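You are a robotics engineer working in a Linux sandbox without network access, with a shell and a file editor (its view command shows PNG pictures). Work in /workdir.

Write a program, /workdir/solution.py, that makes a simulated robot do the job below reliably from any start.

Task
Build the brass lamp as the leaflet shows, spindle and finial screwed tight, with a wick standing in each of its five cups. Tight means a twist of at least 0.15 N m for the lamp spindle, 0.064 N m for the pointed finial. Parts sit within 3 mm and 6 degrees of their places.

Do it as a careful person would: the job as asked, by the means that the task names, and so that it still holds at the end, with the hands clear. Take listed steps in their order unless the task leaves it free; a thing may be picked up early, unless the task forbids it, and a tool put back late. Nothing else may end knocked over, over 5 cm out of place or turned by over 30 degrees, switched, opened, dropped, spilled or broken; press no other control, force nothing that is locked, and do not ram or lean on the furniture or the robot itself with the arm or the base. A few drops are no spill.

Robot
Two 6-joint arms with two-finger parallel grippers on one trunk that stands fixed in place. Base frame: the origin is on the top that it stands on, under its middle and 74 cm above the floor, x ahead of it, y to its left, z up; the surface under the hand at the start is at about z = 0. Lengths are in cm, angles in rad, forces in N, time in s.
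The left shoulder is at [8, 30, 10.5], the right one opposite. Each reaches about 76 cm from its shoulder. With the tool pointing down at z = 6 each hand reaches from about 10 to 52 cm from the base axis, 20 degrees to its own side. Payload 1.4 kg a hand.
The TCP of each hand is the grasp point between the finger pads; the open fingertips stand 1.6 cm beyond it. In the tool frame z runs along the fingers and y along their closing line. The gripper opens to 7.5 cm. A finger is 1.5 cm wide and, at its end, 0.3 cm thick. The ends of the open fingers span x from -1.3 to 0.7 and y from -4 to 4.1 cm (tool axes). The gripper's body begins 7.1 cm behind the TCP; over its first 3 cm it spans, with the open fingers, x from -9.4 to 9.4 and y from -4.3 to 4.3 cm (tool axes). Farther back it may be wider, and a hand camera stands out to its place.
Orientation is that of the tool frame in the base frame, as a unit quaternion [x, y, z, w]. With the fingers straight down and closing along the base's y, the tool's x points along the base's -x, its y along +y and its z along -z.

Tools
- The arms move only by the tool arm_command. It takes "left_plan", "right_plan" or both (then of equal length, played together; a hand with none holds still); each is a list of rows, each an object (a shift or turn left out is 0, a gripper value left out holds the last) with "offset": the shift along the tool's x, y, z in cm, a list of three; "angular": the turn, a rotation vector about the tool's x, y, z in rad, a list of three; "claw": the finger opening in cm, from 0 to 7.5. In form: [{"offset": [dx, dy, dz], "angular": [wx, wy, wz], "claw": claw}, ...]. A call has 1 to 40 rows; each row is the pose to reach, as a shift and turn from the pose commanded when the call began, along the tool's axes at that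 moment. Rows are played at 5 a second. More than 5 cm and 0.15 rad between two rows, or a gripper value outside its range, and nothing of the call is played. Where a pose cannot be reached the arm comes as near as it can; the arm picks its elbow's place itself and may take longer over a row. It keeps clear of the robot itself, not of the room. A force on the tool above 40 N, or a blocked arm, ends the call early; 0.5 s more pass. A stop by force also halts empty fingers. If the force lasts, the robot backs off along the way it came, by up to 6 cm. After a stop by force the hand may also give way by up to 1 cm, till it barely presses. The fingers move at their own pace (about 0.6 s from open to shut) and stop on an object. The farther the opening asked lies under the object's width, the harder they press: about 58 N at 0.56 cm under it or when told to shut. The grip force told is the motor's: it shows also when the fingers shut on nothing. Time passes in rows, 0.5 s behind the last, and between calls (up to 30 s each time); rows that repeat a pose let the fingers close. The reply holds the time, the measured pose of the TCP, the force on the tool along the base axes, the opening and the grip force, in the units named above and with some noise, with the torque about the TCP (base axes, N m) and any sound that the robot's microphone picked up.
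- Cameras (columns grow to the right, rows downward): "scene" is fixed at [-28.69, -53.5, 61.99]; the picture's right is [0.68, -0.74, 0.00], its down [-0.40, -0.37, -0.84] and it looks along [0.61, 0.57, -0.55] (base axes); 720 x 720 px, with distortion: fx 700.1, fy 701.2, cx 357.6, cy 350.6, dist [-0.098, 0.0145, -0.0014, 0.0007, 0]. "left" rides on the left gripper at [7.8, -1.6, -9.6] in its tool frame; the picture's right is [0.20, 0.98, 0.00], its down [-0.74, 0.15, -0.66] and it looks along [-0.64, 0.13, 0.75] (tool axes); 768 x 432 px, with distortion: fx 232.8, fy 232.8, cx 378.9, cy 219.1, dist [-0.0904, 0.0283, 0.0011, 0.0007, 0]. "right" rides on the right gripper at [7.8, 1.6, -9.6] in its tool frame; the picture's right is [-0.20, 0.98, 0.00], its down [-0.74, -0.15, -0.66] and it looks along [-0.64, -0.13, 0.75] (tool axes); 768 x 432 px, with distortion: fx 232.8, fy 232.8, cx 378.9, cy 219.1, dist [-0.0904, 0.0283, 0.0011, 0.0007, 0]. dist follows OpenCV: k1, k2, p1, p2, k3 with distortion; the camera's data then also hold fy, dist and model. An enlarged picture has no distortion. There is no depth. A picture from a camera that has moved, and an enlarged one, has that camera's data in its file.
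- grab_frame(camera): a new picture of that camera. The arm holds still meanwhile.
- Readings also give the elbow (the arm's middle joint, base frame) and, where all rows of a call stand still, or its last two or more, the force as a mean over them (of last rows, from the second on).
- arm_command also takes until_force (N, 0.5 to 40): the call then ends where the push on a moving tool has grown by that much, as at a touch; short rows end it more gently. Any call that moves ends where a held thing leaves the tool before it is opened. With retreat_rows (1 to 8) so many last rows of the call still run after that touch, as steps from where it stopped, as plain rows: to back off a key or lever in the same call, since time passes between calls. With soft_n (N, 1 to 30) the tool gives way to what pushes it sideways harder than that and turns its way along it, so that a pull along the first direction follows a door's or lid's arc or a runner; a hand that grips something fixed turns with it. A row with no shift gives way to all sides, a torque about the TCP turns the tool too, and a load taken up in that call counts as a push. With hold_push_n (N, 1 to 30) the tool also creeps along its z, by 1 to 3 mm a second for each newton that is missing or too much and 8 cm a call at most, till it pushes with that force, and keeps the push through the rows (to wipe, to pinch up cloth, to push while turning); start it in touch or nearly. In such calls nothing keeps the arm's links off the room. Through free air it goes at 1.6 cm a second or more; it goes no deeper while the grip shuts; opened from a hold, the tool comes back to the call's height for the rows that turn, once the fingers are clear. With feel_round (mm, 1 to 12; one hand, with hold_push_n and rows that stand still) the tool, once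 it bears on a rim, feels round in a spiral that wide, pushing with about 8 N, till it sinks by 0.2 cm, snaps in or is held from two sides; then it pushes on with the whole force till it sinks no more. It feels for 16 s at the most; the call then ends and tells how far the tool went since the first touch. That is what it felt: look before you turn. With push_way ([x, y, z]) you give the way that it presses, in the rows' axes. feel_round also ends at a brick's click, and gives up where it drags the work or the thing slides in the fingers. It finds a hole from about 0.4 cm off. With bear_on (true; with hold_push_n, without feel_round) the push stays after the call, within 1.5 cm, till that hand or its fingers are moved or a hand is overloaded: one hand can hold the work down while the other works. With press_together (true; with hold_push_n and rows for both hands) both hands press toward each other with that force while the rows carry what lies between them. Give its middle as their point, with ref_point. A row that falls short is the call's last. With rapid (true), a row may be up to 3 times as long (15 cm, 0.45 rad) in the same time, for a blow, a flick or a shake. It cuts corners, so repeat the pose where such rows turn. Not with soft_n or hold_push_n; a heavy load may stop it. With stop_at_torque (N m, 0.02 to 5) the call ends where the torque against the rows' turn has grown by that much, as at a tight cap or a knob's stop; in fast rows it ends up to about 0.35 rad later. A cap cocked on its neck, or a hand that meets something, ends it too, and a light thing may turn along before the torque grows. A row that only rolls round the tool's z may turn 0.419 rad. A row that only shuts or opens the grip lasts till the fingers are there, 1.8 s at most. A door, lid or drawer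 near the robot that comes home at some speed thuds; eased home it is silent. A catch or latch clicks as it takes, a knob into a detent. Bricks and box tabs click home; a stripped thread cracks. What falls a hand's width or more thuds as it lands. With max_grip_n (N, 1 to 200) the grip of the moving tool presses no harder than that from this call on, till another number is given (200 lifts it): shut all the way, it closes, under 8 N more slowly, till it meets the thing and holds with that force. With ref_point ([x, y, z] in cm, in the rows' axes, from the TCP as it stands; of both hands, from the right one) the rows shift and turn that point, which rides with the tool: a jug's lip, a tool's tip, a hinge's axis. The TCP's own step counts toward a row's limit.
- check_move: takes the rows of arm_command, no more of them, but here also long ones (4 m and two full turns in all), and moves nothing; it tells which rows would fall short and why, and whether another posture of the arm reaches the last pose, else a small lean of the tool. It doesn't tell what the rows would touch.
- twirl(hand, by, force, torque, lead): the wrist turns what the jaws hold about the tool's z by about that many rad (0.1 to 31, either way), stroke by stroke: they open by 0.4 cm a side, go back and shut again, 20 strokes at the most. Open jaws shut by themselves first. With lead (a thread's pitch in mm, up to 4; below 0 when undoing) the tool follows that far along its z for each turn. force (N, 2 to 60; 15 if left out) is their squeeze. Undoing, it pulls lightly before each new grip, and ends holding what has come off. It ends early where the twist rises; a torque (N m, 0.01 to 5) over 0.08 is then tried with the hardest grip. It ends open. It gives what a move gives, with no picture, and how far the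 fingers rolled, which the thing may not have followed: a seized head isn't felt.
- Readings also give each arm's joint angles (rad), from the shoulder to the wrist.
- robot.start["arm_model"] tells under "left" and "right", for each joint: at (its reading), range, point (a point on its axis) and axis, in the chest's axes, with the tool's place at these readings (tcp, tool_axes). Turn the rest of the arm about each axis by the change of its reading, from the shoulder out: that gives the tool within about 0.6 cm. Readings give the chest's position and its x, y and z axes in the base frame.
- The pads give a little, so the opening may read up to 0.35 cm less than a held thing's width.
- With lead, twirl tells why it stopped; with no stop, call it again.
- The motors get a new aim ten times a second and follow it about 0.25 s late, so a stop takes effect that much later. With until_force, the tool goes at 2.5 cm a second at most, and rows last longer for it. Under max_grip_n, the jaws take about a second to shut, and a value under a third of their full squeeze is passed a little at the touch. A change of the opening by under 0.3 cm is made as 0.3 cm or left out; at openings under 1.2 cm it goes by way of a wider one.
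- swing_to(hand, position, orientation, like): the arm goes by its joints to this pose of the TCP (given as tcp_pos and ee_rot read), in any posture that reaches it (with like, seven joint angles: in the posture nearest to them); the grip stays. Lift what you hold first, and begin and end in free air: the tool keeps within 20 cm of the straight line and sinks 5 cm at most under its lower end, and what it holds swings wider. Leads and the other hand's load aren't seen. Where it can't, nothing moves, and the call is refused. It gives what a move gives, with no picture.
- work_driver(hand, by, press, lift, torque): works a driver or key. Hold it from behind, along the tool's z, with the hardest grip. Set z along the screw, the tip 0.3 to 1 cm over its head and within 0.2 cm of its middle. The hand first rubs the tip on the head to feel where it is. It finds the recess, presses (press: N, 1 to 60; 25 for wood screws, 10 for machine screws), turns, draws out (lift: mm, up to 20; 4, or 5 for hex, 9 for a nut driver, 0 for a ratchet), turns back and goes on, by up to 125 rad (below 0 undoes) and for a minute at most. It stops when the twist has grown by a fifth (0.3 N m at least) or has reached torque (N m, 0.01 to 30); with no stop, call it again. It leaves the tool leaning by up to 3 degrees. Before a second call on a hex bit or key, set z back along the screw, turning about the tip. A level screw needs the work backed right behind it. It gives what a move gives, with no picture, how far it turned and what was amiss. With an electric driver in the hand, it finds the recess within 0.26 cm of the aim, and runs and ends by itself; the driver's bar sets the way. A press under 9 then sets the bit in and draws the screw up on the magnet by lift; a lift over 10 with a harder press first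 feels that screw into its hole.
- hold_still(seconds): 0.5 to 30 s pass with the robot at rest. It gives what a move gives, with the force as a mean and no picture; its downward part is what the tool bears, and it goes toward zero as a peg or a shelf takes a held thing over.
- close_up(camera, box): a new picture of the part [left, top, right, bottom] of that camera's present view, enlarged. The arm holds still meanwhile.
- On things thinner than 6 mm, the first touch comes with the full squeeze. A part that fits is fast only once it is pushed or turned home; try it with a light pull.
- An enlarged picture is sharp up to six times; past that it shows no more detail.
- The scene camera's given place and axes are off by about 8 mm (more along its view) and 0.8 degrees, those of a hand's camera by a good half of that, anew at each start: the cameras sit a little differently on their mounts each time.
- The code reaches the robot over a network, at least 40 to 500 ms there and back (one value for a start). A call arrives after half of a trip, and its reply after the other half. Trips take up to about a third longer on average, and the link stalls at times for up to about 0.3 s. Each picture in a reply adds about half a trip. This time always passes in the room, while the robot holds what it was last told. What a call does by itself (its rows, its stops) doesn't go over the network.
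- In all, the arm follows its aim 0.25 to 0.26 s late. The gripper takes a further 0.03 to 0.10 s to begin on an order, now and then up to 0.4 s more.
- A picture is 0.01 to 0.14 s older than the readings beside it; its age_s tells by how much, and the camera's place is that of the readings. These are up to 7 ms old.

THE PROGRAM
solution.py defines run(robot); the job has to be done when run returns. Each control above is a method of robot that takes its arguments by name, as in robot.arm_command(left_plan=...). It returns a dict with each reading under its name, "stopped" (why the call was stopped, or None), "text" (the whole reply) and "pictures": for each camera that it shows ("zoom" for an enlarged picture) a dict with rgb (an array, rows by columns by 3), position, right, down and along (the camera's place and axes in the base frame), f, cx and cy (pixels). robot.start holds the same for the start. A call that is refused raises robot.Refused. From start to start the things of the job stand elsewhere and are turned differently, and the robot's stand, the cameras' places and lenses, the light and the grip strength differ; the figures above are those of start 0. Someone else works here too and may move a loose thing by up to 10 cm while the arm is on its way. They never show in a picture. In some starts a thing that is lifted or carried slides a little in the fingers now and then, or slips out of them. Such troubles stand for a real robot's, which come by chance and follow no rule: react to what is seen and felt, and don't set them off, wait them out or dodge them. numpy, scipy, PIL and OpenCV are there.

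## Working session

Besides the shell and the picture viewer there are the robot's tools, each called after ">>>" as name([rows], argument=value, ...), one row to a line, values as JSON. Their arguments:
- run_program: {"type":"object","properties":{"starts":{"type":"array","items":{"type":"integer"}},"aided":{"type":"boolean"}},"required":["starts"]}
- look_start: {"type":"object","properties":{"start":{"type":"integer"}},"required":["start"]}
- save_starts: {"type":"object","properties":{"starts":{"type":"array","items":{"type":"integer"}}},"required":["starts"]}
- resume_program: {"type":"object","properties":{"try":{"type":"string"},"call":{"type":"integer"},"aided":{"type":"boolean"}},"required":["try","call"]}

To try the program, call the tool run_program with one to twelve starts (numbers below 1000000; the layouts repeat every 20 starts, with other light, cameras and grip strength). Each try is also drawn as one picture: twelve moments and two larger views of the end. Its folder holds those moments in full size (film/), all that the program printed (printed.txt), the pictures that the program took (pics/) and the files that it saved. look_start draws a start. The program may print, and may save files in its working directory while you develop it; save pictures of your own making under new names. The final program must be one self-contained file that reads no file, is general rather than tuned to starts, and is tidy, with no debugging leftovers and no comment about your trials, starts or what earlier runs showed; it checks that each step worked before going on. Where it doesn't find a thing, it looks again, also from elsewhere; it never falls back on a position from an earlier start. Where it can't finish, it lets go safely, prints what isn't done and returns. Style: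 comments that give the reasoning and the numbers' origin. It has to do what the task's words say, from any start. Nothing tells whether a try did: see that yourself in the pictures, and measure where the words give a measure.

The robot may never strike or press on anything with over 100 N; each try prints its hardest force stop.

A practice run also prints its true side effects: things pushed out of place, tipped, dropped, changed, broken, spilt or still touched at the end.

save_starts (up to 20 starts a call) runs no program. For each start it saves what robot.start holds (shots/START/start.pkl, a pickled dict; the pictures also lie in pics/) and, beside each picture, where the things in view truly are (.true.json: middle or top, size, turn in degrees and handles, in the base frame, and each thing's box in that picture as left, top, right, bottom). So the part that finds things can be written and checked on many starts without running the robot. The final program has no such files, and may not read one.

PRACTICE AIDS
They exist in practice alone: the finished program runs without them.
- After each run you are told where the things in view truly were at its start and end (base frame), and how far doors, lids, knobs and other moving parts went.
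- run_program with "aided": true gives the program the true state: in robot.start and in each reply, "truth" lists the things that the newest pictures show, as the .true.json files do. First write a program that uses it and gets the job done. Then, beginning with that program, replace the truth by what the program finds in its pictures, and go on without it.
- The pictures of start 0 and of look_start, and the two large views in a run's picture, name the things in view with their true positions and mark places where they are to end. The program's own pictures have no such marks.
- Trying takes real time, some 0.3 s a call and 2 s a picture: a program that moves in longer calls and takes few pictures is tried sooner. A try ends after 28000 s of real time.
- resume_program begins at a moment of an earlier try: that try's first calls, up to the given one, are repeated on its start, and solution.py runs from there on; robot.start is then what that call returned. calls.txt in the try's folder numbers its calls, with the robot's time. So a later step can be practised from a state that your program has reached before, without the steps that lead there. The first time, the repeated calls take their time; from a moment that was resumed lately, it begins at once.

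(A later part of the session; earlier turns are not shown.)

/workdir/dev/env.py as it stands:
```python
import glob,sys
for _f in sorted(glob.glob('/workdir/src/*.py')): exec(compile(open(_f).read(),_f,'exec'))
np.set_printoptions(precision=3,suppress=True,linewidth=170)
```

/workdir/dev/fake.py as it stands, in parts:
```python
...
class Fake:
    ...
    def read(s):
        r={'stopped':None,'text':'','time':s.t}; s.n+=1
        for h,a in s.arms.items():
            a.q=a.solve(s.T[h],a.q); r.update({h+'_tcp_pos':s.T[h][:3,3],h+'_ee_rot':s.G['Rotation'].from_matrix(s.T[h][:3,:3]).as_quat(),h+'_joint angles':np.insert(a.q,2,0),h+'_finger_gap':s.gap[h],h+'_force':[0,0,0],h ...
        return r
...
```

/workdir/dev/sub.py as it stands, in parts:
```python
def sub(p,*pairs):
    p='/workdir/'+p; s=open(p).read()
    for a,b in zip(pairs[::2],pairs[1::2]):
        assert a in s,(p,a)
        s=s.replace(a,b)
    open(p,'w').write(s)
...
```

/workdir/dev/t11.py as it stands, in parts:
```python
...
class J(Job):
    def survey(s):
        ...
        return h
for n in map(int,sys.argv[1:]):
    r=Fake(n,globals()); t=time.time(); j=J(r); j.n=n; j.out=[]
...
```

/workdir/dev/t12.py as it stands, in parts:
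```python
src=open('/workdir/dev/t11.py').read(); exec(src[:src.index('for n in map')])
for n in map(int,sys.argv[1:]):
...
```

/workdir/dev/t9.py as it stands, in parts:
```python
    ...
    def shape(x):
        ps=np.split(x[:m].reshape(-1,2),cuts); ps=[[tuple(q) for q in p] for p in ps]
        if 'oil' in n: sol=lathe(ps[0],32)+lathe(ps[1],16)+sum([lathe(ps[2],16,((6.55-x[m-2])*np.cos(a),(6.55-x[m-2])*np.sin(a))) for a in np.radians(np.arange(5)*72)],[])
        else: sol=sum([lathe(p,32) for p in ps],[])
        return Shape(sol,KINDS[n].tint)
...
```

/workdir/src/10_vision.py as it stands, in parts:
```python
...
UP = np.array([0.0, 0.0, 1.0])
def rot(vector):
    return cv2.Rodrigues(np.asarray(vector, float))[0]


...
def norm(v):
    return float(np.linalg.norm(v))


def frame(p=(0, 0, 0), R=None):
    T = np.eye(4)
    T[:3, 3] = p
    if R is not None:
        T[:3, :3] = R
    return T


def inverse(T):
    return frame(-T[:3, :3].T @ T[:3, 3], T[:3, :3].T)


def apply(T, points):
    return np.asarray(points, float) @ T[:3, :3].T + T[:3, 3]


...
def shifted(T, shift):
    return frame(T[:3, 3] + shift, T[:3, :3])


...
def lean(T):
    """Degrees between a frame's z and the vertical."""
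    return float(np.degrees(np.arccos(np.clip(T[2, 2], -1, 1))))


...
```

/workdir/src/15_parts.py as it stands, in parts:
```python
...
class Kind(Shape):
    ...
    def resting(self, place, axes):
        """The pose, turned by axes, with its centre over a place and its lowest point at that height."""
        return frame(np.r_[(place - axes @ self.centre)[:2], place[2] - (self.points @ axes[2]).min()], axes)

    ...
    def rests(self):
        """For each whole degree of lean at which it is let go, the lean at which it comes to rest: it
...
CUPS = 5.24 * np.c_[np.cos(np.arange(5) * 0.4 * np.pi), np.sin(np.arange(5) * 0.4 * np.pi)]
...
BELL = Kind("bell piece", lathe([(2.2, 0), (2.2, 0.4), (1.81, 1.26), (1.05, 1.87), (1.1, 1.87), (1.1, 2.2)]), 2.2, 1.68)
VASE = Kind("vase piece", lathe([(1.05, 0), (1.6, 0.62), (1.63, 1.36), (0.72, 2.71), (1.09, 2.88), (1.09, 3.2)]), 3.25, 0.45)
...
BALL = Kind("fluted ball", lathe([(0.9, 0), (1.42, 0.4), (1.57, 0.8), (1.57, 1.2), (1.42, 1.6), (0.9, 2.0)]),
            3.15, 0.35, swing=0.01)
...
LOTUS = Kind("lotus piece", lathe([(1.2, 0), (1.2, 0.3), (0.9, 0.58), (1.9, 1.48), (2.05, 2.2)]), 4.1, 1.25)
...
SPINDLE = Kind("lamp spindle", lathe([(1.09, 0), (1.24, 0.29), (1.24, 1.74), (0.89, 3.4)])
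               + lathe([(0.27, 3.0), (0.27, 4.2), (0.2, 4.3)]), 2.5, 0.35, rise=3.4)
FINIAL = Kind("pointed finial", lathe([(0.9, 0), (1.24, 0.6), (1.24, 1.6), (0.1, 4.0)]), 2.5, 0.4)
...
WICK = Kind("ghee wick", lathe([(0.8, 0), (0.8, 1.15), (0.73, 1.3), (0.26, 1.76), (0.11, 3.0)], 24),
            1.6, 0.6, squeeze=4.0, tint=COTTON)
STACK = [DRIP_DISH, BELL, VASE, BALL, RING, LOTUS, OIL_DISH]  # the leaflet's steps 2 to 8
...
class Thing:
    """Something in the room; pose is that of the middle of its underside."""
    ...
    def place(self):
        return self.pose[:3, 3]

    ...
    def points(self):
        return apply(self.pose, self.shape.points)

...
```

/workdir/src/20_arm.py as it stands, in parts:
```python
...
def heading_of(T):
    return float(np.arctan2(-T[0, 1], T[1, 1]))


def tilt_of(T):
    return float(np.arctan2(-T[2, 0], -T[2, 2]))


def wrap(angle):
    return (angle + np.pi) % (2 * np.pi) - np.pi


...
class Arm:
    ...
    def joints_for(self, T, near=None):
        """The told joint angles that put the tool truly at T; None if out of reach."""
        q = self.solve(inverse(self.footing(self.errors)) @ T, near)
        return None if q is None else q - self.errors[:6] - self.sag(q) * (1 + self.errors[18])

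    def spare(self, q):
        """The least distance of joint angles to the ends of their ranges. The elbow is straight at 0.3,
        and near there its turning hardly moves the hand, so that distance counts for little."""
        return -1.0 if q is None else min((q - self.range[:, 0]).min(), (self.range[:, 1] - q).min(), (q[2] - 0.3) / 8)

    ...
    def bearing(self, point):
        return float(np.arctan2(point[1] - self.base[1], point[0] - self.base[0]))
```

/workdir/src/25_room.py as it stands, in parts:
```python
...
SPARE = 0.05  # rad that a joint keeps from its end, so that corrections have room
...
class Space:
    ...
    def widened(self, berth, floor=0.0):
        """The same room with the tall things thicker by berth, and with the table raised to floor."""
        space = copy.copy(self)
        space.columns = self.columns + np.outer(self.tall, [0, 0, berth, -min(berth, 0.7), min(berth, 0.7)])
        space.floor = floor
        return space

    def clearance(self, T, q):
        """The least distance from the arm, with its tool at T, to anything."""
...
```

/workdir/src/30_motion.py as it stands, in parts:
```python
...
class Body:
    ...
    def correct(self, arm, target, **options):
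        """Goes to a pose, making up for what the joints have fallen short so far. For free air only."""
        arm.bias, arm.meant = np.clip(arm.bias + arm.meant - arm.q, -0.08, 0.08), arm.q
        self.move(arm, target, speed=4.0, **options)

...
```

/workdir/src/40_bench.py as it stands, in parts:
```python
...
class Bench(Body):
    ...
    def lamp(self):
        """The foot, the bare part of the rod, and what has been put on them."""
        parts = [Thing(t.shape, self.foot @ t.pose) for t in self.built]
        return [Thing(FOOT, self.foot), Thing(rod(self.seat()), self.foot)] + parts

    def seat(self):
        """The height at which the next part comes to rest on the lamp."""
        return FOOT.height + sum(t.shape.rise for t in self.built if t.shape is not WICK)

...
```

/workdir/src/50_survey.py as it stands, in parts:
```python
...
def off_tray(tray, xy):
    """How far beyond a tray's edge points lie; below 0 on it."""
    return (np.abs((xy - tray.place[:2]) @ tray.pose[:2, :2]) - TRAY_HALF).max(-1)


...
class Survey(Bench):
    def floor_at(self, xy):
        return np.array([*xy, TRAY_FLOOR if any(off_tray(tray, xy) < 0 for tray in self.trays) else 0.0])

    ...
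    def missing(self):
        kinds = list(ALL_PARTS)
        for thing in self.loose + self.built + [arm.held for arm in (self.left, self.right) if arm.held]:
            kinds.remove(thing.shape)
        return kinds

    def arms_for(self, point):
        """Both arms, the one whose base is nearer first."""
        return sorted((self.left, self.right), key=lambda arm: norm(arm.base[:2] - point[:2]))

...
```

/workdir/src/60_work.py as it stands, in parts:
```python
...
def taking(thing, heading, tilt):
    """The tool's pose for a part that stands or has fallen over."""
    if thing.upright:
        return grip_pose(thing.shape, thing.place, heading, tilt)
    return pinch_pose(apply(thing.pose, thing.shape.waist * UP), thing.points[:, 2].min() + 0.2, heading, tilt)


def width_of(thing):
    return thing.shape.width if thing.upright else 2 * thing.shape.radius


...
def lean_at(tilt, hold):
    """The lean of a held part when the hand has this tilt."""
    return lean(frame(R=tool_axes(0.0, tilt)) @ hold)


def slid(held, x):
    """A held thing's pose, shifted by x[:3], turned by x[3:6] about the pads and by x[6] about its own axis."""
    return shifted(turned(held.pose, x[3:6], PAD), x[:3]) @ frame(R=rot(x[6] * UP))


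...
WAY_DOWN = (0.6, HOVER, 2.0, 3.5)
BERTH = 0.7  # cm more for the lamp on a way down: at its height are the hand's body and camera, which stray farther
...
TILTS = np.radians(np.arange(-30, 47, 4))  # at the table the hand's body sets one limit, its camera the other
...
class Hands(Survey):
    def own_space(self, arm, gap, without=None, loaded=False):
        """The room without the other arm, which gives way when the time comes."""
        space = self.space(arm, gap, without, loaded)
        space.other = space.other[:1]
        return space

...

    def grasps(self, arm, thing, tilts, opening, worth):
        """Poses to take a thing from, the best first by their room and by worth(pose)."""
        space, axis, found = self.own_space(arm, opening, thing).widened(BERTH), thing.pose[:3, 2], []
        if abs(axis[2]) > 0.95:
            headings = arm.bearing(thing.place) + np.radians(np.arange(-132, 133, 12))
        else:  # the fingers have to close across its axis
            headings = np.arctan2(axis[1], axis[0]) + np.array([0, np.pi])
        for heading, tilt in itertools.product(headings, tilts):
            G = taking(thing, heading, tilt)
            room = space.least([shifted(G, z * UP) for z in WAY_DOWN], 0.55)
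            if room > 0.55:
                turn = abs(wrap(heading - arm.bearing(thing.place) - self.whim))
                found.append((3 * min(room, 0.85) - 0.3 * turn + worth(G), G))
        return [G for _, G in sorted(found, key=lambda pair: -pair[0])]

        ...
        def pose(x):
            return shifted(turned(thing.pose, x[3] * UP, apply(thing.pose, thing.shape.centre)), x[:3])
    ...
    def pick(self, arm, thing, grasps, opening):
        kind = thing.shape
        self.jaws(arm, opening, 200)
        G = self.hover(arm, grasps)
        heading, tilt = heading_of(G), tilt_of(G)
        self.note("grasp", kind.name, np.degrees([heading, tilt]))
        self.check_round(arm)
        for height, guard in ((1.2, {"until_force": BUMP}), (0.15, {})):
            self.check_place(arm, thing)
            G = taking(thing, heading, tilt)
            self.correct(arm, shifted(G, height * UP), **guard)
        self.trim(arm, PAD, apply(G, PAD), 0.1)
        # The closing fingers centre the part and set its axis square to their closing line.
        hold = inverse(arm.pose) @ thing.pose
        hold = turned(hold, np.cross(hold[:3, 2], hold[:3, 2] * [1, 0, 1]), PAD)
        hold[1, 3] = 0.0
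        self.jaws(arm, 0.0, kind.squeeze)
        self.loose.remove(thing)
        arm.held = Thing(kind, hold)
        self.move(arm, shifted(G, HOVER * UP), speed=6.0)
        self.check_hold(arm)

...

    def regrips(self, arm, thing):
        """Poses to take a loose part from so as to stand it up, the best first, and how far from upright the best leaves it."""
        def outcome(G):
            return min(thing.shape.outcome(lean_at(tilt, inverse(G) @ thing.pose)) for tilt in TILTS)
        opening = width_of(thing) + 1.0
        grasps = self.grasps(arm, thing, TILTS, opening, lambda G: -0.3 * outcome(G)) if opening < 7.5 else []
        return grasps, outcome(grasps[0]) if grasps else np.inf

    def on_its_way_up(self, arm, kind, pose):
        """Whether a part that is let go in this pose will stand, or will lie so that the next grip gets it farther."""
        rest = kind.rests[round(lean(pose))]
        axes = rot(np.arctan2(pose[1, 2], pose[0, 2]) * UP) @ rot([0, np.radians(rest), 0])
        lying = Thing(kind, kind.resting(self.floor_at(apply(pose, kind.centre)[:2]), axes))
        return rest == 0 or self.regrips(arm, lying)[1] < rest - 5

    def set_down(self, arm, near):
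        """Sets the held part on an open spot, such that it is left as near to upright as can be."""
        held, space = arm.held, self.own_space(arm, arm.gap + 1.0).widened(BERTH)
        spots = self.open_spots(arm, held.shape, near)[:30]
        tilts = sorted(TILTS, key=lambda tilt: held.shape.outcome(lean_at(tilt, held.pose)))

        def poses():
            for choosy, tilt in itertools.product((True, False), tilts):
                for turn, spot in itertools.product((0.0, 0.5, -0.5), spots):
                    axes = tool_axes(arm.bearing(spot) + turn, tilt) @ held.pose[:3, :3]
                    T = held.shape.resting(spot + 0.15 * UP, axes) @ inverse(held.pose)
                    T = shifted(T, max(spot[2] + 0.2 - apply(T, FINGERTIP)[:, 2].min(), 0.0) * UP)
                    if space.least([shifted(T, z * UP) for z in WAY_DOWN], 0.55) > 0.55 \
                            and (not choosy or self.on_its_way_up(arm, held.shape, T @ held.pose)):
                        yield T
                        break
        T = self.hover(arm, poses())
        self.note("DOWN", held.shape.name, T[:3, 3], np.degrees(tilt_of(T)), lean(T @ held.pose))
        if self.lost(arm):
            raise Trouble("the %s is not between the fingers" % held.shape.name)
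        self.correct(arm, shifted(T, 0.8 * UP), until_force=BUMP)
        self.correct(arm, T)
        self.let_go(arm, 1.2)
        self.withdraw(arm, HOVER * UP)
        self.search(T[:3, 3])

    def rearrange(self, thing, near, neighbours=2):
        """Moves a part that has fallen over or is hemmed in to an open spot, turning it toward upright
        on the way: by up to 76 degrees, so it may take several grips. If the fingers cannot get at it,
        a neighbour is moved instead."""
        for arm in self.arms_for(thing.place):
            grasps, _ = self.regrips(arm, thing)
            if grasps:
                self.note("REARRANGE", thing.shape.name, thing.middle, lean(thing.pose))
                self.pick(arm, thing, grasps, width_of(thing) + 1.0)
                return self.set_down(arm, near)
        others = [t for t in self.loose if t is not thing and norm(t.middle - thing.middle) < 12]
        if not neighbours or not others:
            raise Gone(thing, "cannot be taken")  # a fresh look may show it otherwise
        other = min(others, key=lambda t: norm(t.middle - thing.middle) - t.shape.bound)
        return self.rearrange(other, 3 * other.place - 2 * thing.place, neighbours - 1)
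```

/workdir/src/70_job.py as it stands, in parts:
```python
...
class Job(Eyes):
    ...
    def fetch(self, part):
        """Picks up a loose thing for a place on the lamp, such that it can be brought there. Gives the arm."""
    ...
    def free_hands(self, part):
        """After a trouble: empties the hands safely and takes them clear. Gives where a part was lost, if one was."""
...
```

```bash
cd /workdir; cat > dev/t33.py <<'E'
# fallen parts on the fake robot
src=open('/workdir/dev/t11.py').read(); exec(src[:src.index('for n in map')])
class K(J):
    def lay(s,kind,xy,yaw,rest): return Thing(kind,kind.resting(s.floor_at(np.asarray(xy)),rot(yaw*UP)@rot([0,np.radians(rest),0])))
    def search(s,*a):
        t=getattr(s,'last',None)
        if t and t.shape in s.missing():
            r=t.shape.rests[int(np.clip(round(lean(t.pose)+rng.normal(0,2)),0,180))]
            s.loose.append(s.lay(t.shape,apply(t.pose,t.shape.centre)[:2]+rng.normal(0,.5,2),np.arctan2(t.pose[1,2],t.pose[0,2])+rng.normal(0,.15),r)); s.out.append('%s %.0f>%d@%s'%(t.shape.name[-4:],lean(t.pose),r,t.place[:2].round().astype(int)))
    def note(s,*w): pass
ok=0;N=0
for seed in range(int(sys.argv[1]),int(sys.argv[2])):
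    rng=np.random.default_rng(seed); n=seed%20
    r=Fake(n,globals()); t0=time.time(); j=K(r); j.n=n; j.out=[]; j.survey()
    kind=[BELL,VASE,BALL,LOTUS,SPINDLE,FINIAL,WICK,FINIAL,SPINDLE,WICK][rng.integers(10)]
    order=STACK+[SPINDLE,FINIAL,WICK]
    if not any(t.shape is kind for t in j.loose): continue
    for k in order[:order.index(kind)]:
        j.built.append(Thing(k,frame(j.seat()*UP))); j.loose=[t for t in j.loose if t.shape is not k]
    old=[t for t in j.loose if t.shape is kind]; old=old[rng.integers(len(old))]; j.loose=[t for t in j.loose if t.shape is not kind]
    rest=rng.choice([a for a in np.unique(kind.rests) if a and not(a==180 and kind in(SPINDLE,FINIAL,WICK))])
    while True:
        xy=old.place[:2]+rng.normal(0,4,2); t=j.lay(kind,xy,rng.uniform(0,6.3),rest)
        if all(norm(xy-u.place[:2])>u.shape.radius+kind.bound*.8 for u in j.loose+j.lamp()[:1]) and all(abs(off_tray(tr,xy)+.4)>kind.radius+.4 for tr in j.trays): break
    j.loose.append(t); part=Thing(kind,frame(j.seat()*UP)) if kind is not WICK else Thing(WICK,frame([*CUPS[0],16.25]))
    res='FAIL'
    for go in range(4):
        try: j.fetch(part); res='ok'; break
        except Trouble as e:
            j.out.append('!%s'%e); j.whim=rng.uniform(-.6,.6)
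            try: j.free_hands(part)
            except Trouble as e: j.out.append('!!%s'%e)
    ok+=res=='ok'; N+=1
    print(res,seed,kind.name,rest,xy.round(),'%.0fs'%(time.time()-t0),' '.join(j.out)[:330],flush=True)
print(ok,N)
E
export OMP_NUM_THREADS=1; (timeout 560 python3 dev/t33.py 0 40 > /tmp/a.txt 2>&1 & timeout 560 python3 dev/t33.py 40 80 > /tmp/b.txt 2>&1; wait); cat /tmp/a.txt /tmp/b.txt | cut -c1-260
```

```text
FAIL 0 lamp spindle 101 [ 36. -10.] 7s nial 0>0@[ 31 -19] nial 0>0@[ 25 -40] !the lamp spindle cannot be taken !the lamp spindle cannot be taken !the lamp spindle cannot be taken !the lamp spindle cannot be taken
FAIL 1 lamp spindle 101 [ 37. -13.] 25s ndle 101>101@[ 34 -24] ndle 101>101@[ 33 -26] ndle 101>101@[ 34 -26] ndle 101>101@[ 35 -28] ndle 101>101@[ 34 -31] ndle 101>101@[ 34 -29] !there is no way to take the lamp spindle ndle 101>101@[ 33 -27] ndle 101>101@[ 35
ok 2 lamp spindle 90 [ 35. -13.] 3s ndle 90>90@[ 29 -22] ndle 26>0@[ 33 -24]
FAIL 3 lamp spindle 90 [ 27. -14.] 18s wick 0>0@[16 -9] nial 0>0@[ 36 -22] wick 0>0@[ 21 -43] wick 0>0@[ 24 -20] wick 0>0@[ 26 -23] wick 0>0@[ 29 -42] !there is no way to take the lamp spindle wick 0>0@[15 -1] !the lamp spindle cannot be taken !the lamp spindl
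FAIL 4 pointed finial 115 [ 32. -10.] 8s wick 0>0@[ 18 -14] !the pointed finial cannot be taken !the pointed finial cannot be taken !the pointed finial cannot be taken !the pointed finial cannot be taken
FAIL 5 ghee wick 90 [ 19. -39.] 3s !the ghee wick cannot be taken !the ghee wick cannot be taken !the ghee wick cannot be taken !the ghee wick cannot be taken
ok 6 lamp spindle 101 [ 40. -31.] 3s ndle 29>0@[ 20 -45]
ok 7 ghee wick 90 [ 24. -30.] 3s wick 14>0@[ 34 -15]
ok 8 pointed finial 90 [ 36. -12.] 4s nial 90>90@[ 32 -24] nial 26>0@[ 37 -23]
FAIL 9 lamp spindle 101 [ 39. -20.] 7s nial 0>0@[ 16 -13] !the lamp spindle cannot be taken !the lamp spindle cannot be taken !the lamp spindle cannot be taken !the lamp spindle cannot be taken
ok 10 pointed finial 115 [29. -8.] 6s nial 91>90@[16 -6] nial 26>0@[20  8]
ok 11 vase piece 48 [35. 21.] 4s iece 0>0@[17 -4]
ok 12 ghee wick 90 [28. -9.] 4s wick 90>90@[18  3] wick 30>0@[26 26]
ok 13 lamp spindle 101 [ 38. -18.] 5s ndle 89>90@[ 30 -27] ndle 26>0@[14  0]
ok 14 vase piece 180 [33. 31.] 8s iece 108>106@[16 11] iece 82>88@[18 13] iece 48>48@[14 11] iece 1>0@[26 26]
FAIL 15 ghee wick 90 [ 28. -42.] 5s !the ghee wick cannot be taken !the ghee wick cannot be taken !the ghee wick cannot be taken !the ghee wick cannot be taken
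ok 16 pointed finial 115 [ 40. -18.] 5s nial 91>90@[ 33 -22] nial 90>90@[ 31 -20] nial 26>0@[17 10]
FAIL 17 pointed finial 115 [ 32. -18.] 26s nial 115>115@[ 34 -19] nial 115>115@[ 35 -19] nial 115>115@[ 36 -19] nial 115>115@[ 37 -18] nial 115>115@[ 37 -18] nial 115>115@[ 37 -18] !there is no way to take the pointed finial nial 115>115@[ 37 -18] nial 115>115
FAIL 18 lamp spindle 90 [46. -2.] 5s !the lamp spindle cannot be taken !the lamp spindle cannot be taken !the lamp spindle cannot be taken !the lamp spindle cannot be taken
ok 19 pointed finial 90 [ 36. -14.] 3s nial 90>90@[ 31 -25] nial 26>0@[ 36 -26]
ok 20 lamp spindle 90 [ 38. -15.] 4s ndle 90>90@[ 31 -24] ndle 26>0@[ 36 -32]
FAIL 21 lotus piece 180 [38. 17.] 16s !the lotus piece cannot be taken !the lotus piece cannot be taken !the lotus piece cannot be taken !the lotus piece cannot be taken
ok 22 pointed finial 90 [ 26. -16.] 3s nial 26>0@[ 25 -37]
ok 23 bell piece 180 [25. 19.] 5s iece 128>127@[24 16] iece 59>0@[17 -1]
ok 24 lotus piece 65 [34. 22.] 3s iece 1>0@[28 28]
ok 25 pointed finial 90 [ 30. -21.] 7s nial 90>90@[ 32 -22] nial 26>0@[ 16 -10]
FAIL 26 lamp spindle 90 [ 33. -18.] 7s nial 0>0@[ 26 -26] nial 0>0@[ 25 -37] !the lamp spindle cannot be taken !the lamp spindle cannot be taken !the lamp spindle cannot be taken !the lamp spindle cannot be taken
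ok 27 bell piece 180 [27. 23.] 3s iece 132>127@[22 44] iece 63>0@[22 44]
FAIL 28 ghee wick 90 [ 27. -31.] 4s !the ghee wick cannot be taken !the ghee wick cannot be taken !the ghee wick cannot be taken !the ghee wick cannot be taken
ok 29 ghee wick 90 [ 24. -11.] 3s wick 90>90@[ 25 -13] wick 26>0@[17  0]
ok 30 vase piece 48 [36. 36.] 3s iece 0>0@[33 41]
FAIL 31 pointed finial 115 [34. -8.] 36s nial 115>115@[ 34 -10] nial 115>115@[ 34 -10] nial 115>115@[ 34 -10] nial 115>115@[ 34 -10] nial 115>115@[ 34 -10] nial 115>115@[ 34 -10] !there is no way to take the pointed finial nial 115>115@[ 34 -10] nial 115>115@[
ok 32 lamp spindle 90 [ 34. -15.] 4s ndle 90>90@[ 31 -20] ndle 26>0@[17  1]
ok 33 lamp spindle 90 [ 36. -14.] 5s ndle 90>90@[ 30 -27] ndle 26>0@[14  0]
ok 34 bell piece 127 [22. 27.] 3s iece 54>0@[24  1]
ok 35 vase piece 88 [37. 14.] 2s iece 28>0@[36 25]
ok 36 lotus piece 65 [32. 26.] 3s iece 5>0@[26 26]
ok 37 vase piece 106 [38. 24.] 4s iece 0>0@[34 33] iece 58>48@[35 24] iece 0>0@[35 24]
ok 38 fluted ball 69 [26. 46.] 5s ball 1>0@[17 -3]
ok 39 ghee wick 90 [ 26. -33.] 2s wick 18>0@[ 26 -32]
27 40
ok 40 pointed finial 115 [ 26. -16.] 3s nial 91>90@[ 30 -17] nial 26>0@[ 34 -18]
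ok 41 ghee wick 90 [ 25. -25.] 3s wick 14>0@[ 36 -15]
ok 42 bell piece 180 [17. 19.] 8s iece 127>127@[32 37] iece 59>0@[16 -5]
ok 43 pointed finial 115 [ 34. -19.] 3s nial 91>90@[ 30 -21] nial 26>0@[ 34 -20]
FAIL 44 ghee wick 90 [ 26. -14.] 4s !the ghee wick cannot be taken !the ghee wick cannot be taken !the ghee wick cannot be taken !the ghee wick cannot be taken
ok 45 ghee wick 90 [ 23. -27.] 3s wick 14>0@[ 37 -22]
ok 46 pointed finial 115 [ 31. -22.] 6s nial 91>90@[ 30 -38] nial 90>90@[ 31 -37] nial 26>0@[ 20 -45]
ok 47 bell piece 180 [22. 18.] 6s iece 128>127@[32 32] iece 63>0@[36 35]
ok 48 vase piece 88 [32. 26.] 3s iece 24>0@[16 12]
ok 49 bell piece 127 [30. 24.] 3s iece 55>0@[16 12]
FAIL 50 pointed finial 115 [30. -2.] 10s wick 0>0@[17 -4] wick 0>0@[ 16 -13] !the pointed finial cannot be taken !the pointed finial cannot be taken !the pointed finial cannot be taken !the pointed finial cannot be taken
ok 51 lotus piece 180 [29. 29.] 8s iece 104>65@[17 -4] iece 5>0@[ 19 -14]
ok 52 ghee wick 90 [ 25. -22.] 4s wick 18>0@[18  7]
ok 53 pointed finial 90 [ 30. -13.] 3s nial 18>0@[ 22 -42]
ok 54 lotus piece 65 [26. 37.] 4s iece 22>0@[16 12]
ok 55 ghee wick 90 [ 13. -42.] 4s wick 91>90@[ 30 -40] wick 26>0@[ 26 -29]
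ok 56 lotus piece 180 [34. 34.] 7s iece 104>65@[34 21] iece 13>0@[16 -7]
ok 57 bell piece 180 [28. 22.] 5s iece 128>127@[27 21] iece 59>0@[16 -1]
ok 58 pointed finial 90 [ 32. -13.] 2s nial 26>0@[ 32 -12]
ok 59 pointed finial 115 [39. -8.] 3s nial 91>90@[ 32 -23] nial 26>0@[ 35 -21]
FAIL 60 vase piece 88 [44. 19.] 2s !the vase piece cannot be taken !the vase piece cannot be taken !the vase piece cannot be taken !the vase piece cannot be taken
ok 61 lamp spindle 90 [ 38. -17.] 3s ndle 14>0@[20  0]
ok 62 lamp spindle 101 [ 34. -12.] 4s ndle 89>90@[ 31 -38] ndle 26>0@[ 26 -37]
ok 63 lamp spindle 101 [ 47. -22.] 3s ndle 29>0@[ 22 -43]
ok 64 pointed finial 115 [ 32. -23.] 7s nial 115>115@[ 34 -24] nial 115>115@[ 35 -25] nial 115>115@[ 36 -24] nial 91>90@[ 38 -24] nial 26>0@[ 18 -13]
ok 65 vase piece 48 [40. 20.] 2s iece 0>0@[18 14]
FAIL 66 ghee wick 90 [ 16. -25.] 4s !the ghee wick cannot be taken !the ghee wick cannot be taken !the ghee wick cannot be taken !the ghee wick cannot be taken
ok 67 pointed finial 90 [ 32. -16.] 3s nial 90>90@[ 30 -18] nial 90>90@[ 30 -18] nial 26>0@[ 34 -19]
ok 68 lamp spindle 90 [ 40. -17.] 4s ndle 90>90@[ 31 -27] ndle 26>0@[ 36 -28]
ok 69 bell piece 180 [27. 21.] 6s iece 128>127@[30 37] iece 63>0@[16 -1]
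ok 70 ghee wick 90 [ 30. -14.] 5s wick 22>0@[20  9]
ok 71 ghee wick 90 [ 27. -13.] 2s wick 22>0@[ 24 -20]
ok 72 ghee wick 90 [ 24. -24.] 5s wick 14>0@[18  7]
ok 73 lamp spindle 90 [ 36. -15.] 6s ndle 90>90@[ 30 -27] ndle 22>0@[14  0]
ok 74 vase piece 180 [32. 30.] 8s iece 108>106@[16 11] iece 82>88@[18 13] iece 52>48@[14 11] iece 0>0@[26 26]
ok 75 ghee wick 90 [ 25. -24.] 3s wick 14>0@[ 26 -27]
ok 76 pointed finial 115 [ 37. -22.] 3s nial 91>90@[ 26 -42] nial 26>0@[ 23 -41]
ok 77 bell piece 180 [30. 20.] 5s iece 128>127@[27 21] iece 59>0@[16 -1]
ok 78 pointed finial 90 [33. -6.] 3s nial 14>0@[34 -8]
ok 79 vase piece 180 [36. 23.] 5s iece 112>106@[26 24] iece 54>48@[25 20] iece 9>0@[24 20]
36 40
```

```bash
cd /workdir; python3 - <<'E'
s=open('dev/t33.py').read()
s=s.replace("for seed in range(int(sys.argv[1]),int(sys.argv[2])):","for seed in (range(int(sys.argv[1]),int(sys.argv[2])) if sys.argv[1]!='why' else map(int,sys.argv[2:])):")
s=s.replace("    res='FAIL'\n","""    res='FAIL'
    if sys.argv[1]=='why':
        arm=j.arms_for(t.place)[0]; ax=t.pose[:3,2]; b=arm.bearing(t.place); h0=np.arctan2(ax[1],ax[0])
        print(seed,kind.name,rest,xy.round(),'dist %.0f axis %.0f lamp %.0f'%(norm(xy-arm.base[:2]),np.degrees(wrap(h0-b)),norm(xy-j.foot[:2,3])),'rim %.1f'%min(abs(off_tray(tr,xy)+.4) for tr in j.trays),'near %.1f'%min([norm(xy-u.place[:2]) for u in j.loose if u is not t]+[99]))
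        sp=j.own_space(arm,width_of(t)+1,t).widened(BERTH)
        for h in(h0,h0+np.pi):
            row=[]
            for tilt in TILTS[::2]:
                Ts=[shifted(taking(t,h,tilt),z*UP) for z in WAY_DOWN]; q=[arm.joints_for(T) for T in Ts]
                bad=[None if x is None else int(np.argmin(np.minimum(x-arm.range[:,0],arm.range[:,1]-x))) for x in q if arm.spare(x)<SPARE]
                row.append('  j%s'%('x' if bad[0] is None else bad[0]) if bad else '%4.1f'%min(sp.clearance(T,x) for T,x in zip(Ts,q)))
            print('   %4.0f'%np.degrees(wrap(h-b)),' '.join(row))
        continue
""")
open('dev/t33.py','w').write(s)
E
export OMP_NUM_THREADS=1; python3 dev/t33.py why 0 1 3 4 5 9 15 17 18 21 26 28 31 44 50 60 66
```

```text
0 lamp spindle 101 [ 36. -10.] dist 36 axis -29 lamp 14 rim 2.0 near 6.7
    -29   j3   j3   j3  0.4  0.5  0.4  0.4  0.4  0.4  0.4
    151   j5   j5   j5   j5   j5   j5   j5   j5   j5   j5
1 lamp spindle 101 [ 37. -13.] dist 35 axis 92 lamp 16 rim 2.5 near 7.2
     92 -4.9 -4.4 -3.2 -1.6 -0.9  0.4  1.2  1.2  1.2  0.9
    -88  1.0  1.1  0.9 -0.7 -1.9 -2.3 -1.8 -1.2 -1.8 -3.7
3 lamp spindle 90 [ 27. -14.] dist 26 axis 174 lamp 17 rim 2.1 near 3.8
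    174   j5   j5   j5   j5   j5   j5   j5   j5   j5   j5
     -6   j3   j3  0.0  0.0  0.1  0.1  0.1  0.3  0.3   j2
4 pointed finial 115 [ 32. -10.] dist 33 axis -8 lamp 14 rim 2.0 near 7.9
     -8   j3   j3   j3 -1.8 -0.7 -0.1  0.0  0.0  0.0  0.0
    172   j5   j5   j5   j5   j5   j5   j5   j5   j5   j5
5 ghee wick 90 [ 19. -39.] dist 16 axis 139 lamp 36 rim 2.1 near 99.0
    139   j2   j2   j2   j5   j5   j5   j5   j5   j5   j5
    -41  0.0  0.0  0.1  0.1  0.1  0.1  0.1   j2   j2   j2
9 lamp spindle 101 [ 39. -20.] dist 34 axis -98 lamp 29 rim 2.2 near 10.5
    -98  0.4  0.4  0.4  0.4  0.5  0.5  0.4  0.4  0.4   j5
     82  0.4  0.4  0.4  0.5  0.5  0.4  0.4  0.4  0.4  0.4
15 ghee wick 90 [ 28. -42.] dist 24 axis 46 lamp 39 rim 2.3 near 99.0
     46  0.4  0.4  0.3  0.3  0.3  0.3  0.3  0.4  0.4  0.4
   -134   j2  0.3   j5   j5   j5   j5   j5   j5   j5   j5
17 pointed finial 115 [ 32. -18.] dist 28 axis 111 lamp 20 rim 34.2 near 8.3
    111 -0.2 -0.5  0.2  1.2  1.2  1.2  1.1   j5   j5   j5
    -69  1.1  1.1  1.1  1.2  1.2  1.2  1.1  1.1  1.1  0.3
18 lamp spindle 90 [46. -2.] dist 49 axis -163 lamp 27 rim 3.6 near 14.9
   -163   j5   j5   j5   j5   j5   j5   jx   jx   jx   jx
     17   jx   jx   jx   jx   jx   j3 -5.2 -4.1 -3.4 -3.4
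21 lotus piece 180 [38. 17.] dist 34 axis 54 lamp 15 rim 2.8 near 32.3
     54   j3   j3  0.1  0.1  0.0  0.0  0.0  0.1  0.1  0.2
   -126 -0.8  0.0  0.0   j5   j5   j5   j5   j5   j5   j5
26 lamp spindle 90 [ 33. -18.] dist 29 axis -38 lamp 19 rim 1.7 near 7.1
    -38   j3   j3 -3.4 -1.8 -0.3  0.4  0.4  0.3  0.3  0.3
    142   j5   j5   j5   j5   j5   j5   j5   j5   j5   j5
28 ghee wick 90 [ 27. -31.] dist 21 axis 16 lamp 40 rim 2.1 near 99.0
     16   j3  0.2  0.2  0.2  0.2  0.2  0.2 -0.7   j2   j2
   -164   j5   j5   j5   j5   j5   j5   j5   j5   j5   j5
31 pointed finial 115 [34. -8.] dist 35 axis 134 lamp 17 rim 26.7 near 7.9
    134   j5   j5   j5   j5   j5   j5   j5   j5   j5   j5
    -46   j3   j3 -0.2  1.2  1.2  1.2  1.1  1.1  1.1  0.7
44 ghee wick 90 [ 26. -14.] dist 26 axis -50 lamp 20 rim 1.8 near 99.0
    -50  0.0  0.0  0.0  0.0  0.0  0.0  0.0  0.1  0.1  0.1
    130  0.0  0.0  0.0   j5   j5   j5   j5   j5   j5   j5
50 pointed finial 115 [30. -2.] dist 37 axis -59 lamp 15 rim 2.1 near 5.1
    -59   j3   j3  0.3  0.4  0.4  0.4  0.3  0.3  0.3  0.3
    121  0.3  0.3  0.3  0.4   j5   j5   j5   j5   j5   j5
60 vase piece 88 [44. 19.] dist 40 axis 133 lamp 24 rim 2.4 near 12.7
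    133   j5   j5   j5   j5   j5   j5   j5   j5   j5   j5
    -47   jx   j3   j3 -4.7 -3.9 -3.0 -2.1 -1.3 -0.9 -0.9
66 ghee wick 90 [ 16. -25.] dist 11 axis -161 lamp 22 rim 1.5 near 99.0
   -161   j2   j2   j2   j5   j5   j5   j5   j5   j5   j5
     19 -0.0 -0.9 -2.5 -3.7 -4.2 -4.7   j2   j2   j2   j2
0 0
```

```bash
cd /workdir; python3 - <<'E'
import sys; sys.path.insert(0,'dev')
from sub import sub
sub('src/60_work.py',
'''    def grasps(self, arm, thing, tilts, opening, worth):
''','''    def grasps(self, arm, thing, tilts, opening, worth, askew=0.0, higher=0.0):
''',
'''np.arctan2(axis[1], axis[0]) + np.array([0, np.pi])''','''np.arctan2(axis[1], axis[0]) + askew + np.array([0, np.pi])''',
'''            G = taking(thing, heading, tilt)
            room =''','''            G = shifted(taking(thing, heading, tilt), higher * UP)
            room =''',
'''        heading, tilt = heading_of(G), tilt_of(G)
''','''        heading, tilt = heading_of(G), tilt_of(G)
        higher = (G - taking(thing, heading, tilt))[2, 3]
''',
'''            G = taking(thing, heading, tilt)
            self.correct(''','''            G = shifted(taking(thing, heading, tilt), higher * UP)
            self.correct(''')
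s=open('src/60_work.py').read()
a=s.index('    def regrips(self'); b=s.index('    def on_its_way_up')
s=s[:a]+'''    def regrips(self, arm, thing, askew=0.0, higher=0.0):
        """Poses to take a loose part from so as to stand it up, the best first, and the opening for them."""
        opening = (width_of(thing) + 1.5 * abs(np.sin(askew))) / np.cos(askew) + 1.0  # a finger is 1.5 cm wide
        if opening > 7.5:
            return [], opening
        return self.grasps(arm, thing, TILTS, opening, lambda G: -0.3 * prospect(thing, G), askew, higher), opening

'''+s[b:]
open('src/60_work.py','w').write(s)
sub('src/60_work.py',
'''        return rest == 0 or self.regrips(arm, lying)[1] < rest - 5
''','''        return rest == 0 or any(prospect(lying, G) < rest - 5 for G in self.regrips(arm, lying)[0][:1])
''',
'''def slid(held, x):''','''def prospect(thing, G):
    """How far from upright a part that is taken at G can be left, and a little more if that takes an
    extreme tilt, which the arm has in few places only."""
    return min(thing.shape.outcome(lean_at(tilt, inverse(G) @ thing.pose)) + 5 * abs(tilt - 0.2) for tilt in TILTS)


def slid(held, x):''',
'''        tilts = sorted(TILTS, key=lambda tilt: held.shape.outcome(lean_at(tilt, held.pose)))

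        def poses():
            for choosy, tilt in itertools.product((True, False), tilts):
''','''        outcomes = {tilt: held.shape.outcome(lean_at(tilt, held.pose)) for tilt in TILTS}

        def poses():
            for choosy, tilt in sorted(itertools.product((True, False), TILTS), key=lambda way: outcomes[way[1]] - 8 * way[0]):
''',
'''        for arm in self.arms_for(thing.place):
            grasps, _ = self.regrips(arm, thing)
            if grasps:
                self.note("REARRANGE", thing.shape.name, thing.middle, lean(thing.pose))
                self.pick(arm, thing, grasps, width_of(thing) + 1.0)
''','''        # A lying part turns square to the closing fingers by itself, and by a tray's rim it can still be
        # pinched with the fingertips at the height of its axis.
        ways = itertools.product((0.0, 0.3, -0.3, 0.6, -0.6), (0.0, 0.3, 0.6))
        for (askew, higher), arm in itertools.product([(0.0, 0.0)] if thing.upright else ways, self.arms_for(thing.place)):
            grasps, opening = self.regrips(arm, thing, askew, higher)
            if grasps:
                self.note("REARRANGE", thing.shape.name, thing.middle, lean(thing.pose), askew, higher)
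                self.pick(arm, thing, grasps, opening)
''')
s=open('dev/t33.py').read()
s=s.replace("abs(off_tray(tr,xy)+.4)>kind.radius+.4","np.abs(off_tray(tr,t.points[t.points[:,2]<1.25,:2])+.35).min()>.3")
open('dev/t33.py','w').write(s)
E
export OMP_NUM_THREADS=1; (timeout 570 python3 dev/t33.py 0 60 > /tmp/a.txt 2>&1 & timeout 570 python3 dev/t33.py 60 120 > /tmp/b.txt 2>&1; wait); cat /tmp/a.txt /tmp/b.txt | awk '$1!="ok" || length>135' | cut -c1-260
```

```text
FAIL 5 ghee wick 90 [ 19. -39.] 22s !the ghee wick cannot be taken !the ghee wick cannot be taken !the ghee wick cannot be taken !the ghee wick cannot be taken
FAIL 18 lamp spindle 90 [46. -2.] 23s !the lamp spindle cannot be taken !the lamp spindle cannot be taken !the lamp spindle cannot be taken !the lamp spindle cannot be taken
FAIL 46 pointed finial 115 [ 31. -22.] 16s nial 91>90@[ 29 -21] nial 90>90@[ 29 -21] nial 90>90@[ 29 -21] nial 90>90@[ 29 -21] nial 90>90@[ 29 -21] nial 90>90@[ 29 -21] !there is no way to take the pointed finial nial 90>90@[ 29 -21] nial 90>90@[ 29 -21] nial 
57 60
FAIL 60 vase piece 88 [44. 19.] 21s !the vase piece cannot be taken !the vase piece cannot be taken !the vase piece cannot be taken !the vase piece cannot be taken
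FAIL 102 lamp spindle 90 [46. -7.] 18s !the lamp spindle cannot be taken !the lamp spindle cannot be taken !the lamp spindle cannot be taken !the lamp spindle cannot be taken
58 60
```

```bash
cd /workdir; ls; wc -l src/*; cat dev/final.py; cat dev/mk.sh
```

```text
dev
pics
runs
shots
solution.py
src
start0
    22 src/00_head.py
   308 src/10_vision.py
   142 src/15_parts.py
   133 src/20_arm.py
   160 src/25_room.py
   197 src/30_motion.py
   141 src/40_bench.py
   396 src/50_survey.py
   287 src/60_work.py
   157 src/65_lamp.py
   426 src/70_job.py
  2369 total
# solution.py without the development calls
import ast,glob,re,builtins
text='\n\n\n'.join(open(f).read().strip('\n') for f in sorted(glob.glob('/workdir/src/*.py')))+'\n'
def dev(n):
    if isinstance(n,ast.For): return all(dev(b) for b in n.body)
    return isinstance(n,ast.Expr) and isinstance(n.value,ast.Call) and isinstance(n.value.func,ast.Attribute) and n.value.func.attr in('note','drawn','shown')
drop=set()
for n in ast.walk(ast.parse(text)):
    if dev(n): drop|=set(range(n.lineno,n.end_lineno+1))
text=''.join(l for i,l in enumerate(text.splitlines(True),1) if i not in drop)
tree=ast.parse(text); compile(text,'solution.py','exec')
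open('/workdir/solution.py','w').write(text)
# unused or unknown names
names=[n for n in ast.walk(tree) if isinstance(n,ast.Name)]
loads={n.id for n in names if isinstance(n.ctx,ast.Load)}; attrs={n.attr for n in ast.walk(tree) if isinstance(n,ast.Attribute) and isinstance(n.ctx,ast.Load)}
known={n.id for n in names if not isinstance(n.ctx,ast.Load)}|set(dir(builtins))
for n in ast.walk(tree):
    if isinstance(n,(ast.FunctionDef,ast.ClassDef)):
        known.add(n.name)
        if n.name not in loads|attrs and not n.name.startswith('__') and n.name!='run': print('unused def',n.name)
    if isinstance(n,ast.arg): known.add(n.arg)
    if isinstance(n,ast.ExceptHandler) and n.name: known.add(n.name)
    if isinstance(n,ast.alias):
        known.add(n.asname or n.name)
        if (n.asname or n.name) not in loads: print('unused import',n.name)
    if isinstance(n,ast.Attribute) and isinstance(n.ctx,ast.Store) and n.attr not in attrs: print('unused attr',n.attr)
    if isinstance(n,ast.FunctionDef):
        own=[m for m in ast.walk(n) if isinstance(m,ast.Name)]
        used={m.id for m in own if isinstance(m.ctx,ast.Load)}
        for v in ({m.id for m in own if isinstance(m.ctx,ast.Store)}|{a.arg for a in n.args.args})-used-{'_','self'}: print('unused',v,'in',n.name)
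print('unknown',loads-known,'unused globals',{t.id for n in tree.body if isinstance(n,ast.Assign) for a in n.targets for t in ast.walk(a) if isinstance(t,ast.Name)}-loads)
print(len(text.splitlines()),'lines; longest',max(map(len,text.splitlines())), 'over 130:',sum(len(l)>130 for l in text.splitlines()), 'over 140:',sum(len(l)>140 for l in text.splitlines()))
print([l for l in text.splitlines() if re.search(r'truth|note\(|open\(|pickle|imwrite',l)])
#!/bin/bash
cd /workdir; cat src/*.py "$@" dev/logger.py > solution.py; python3 -c "import ast;ast.parse(open('solution.py').read())"
```

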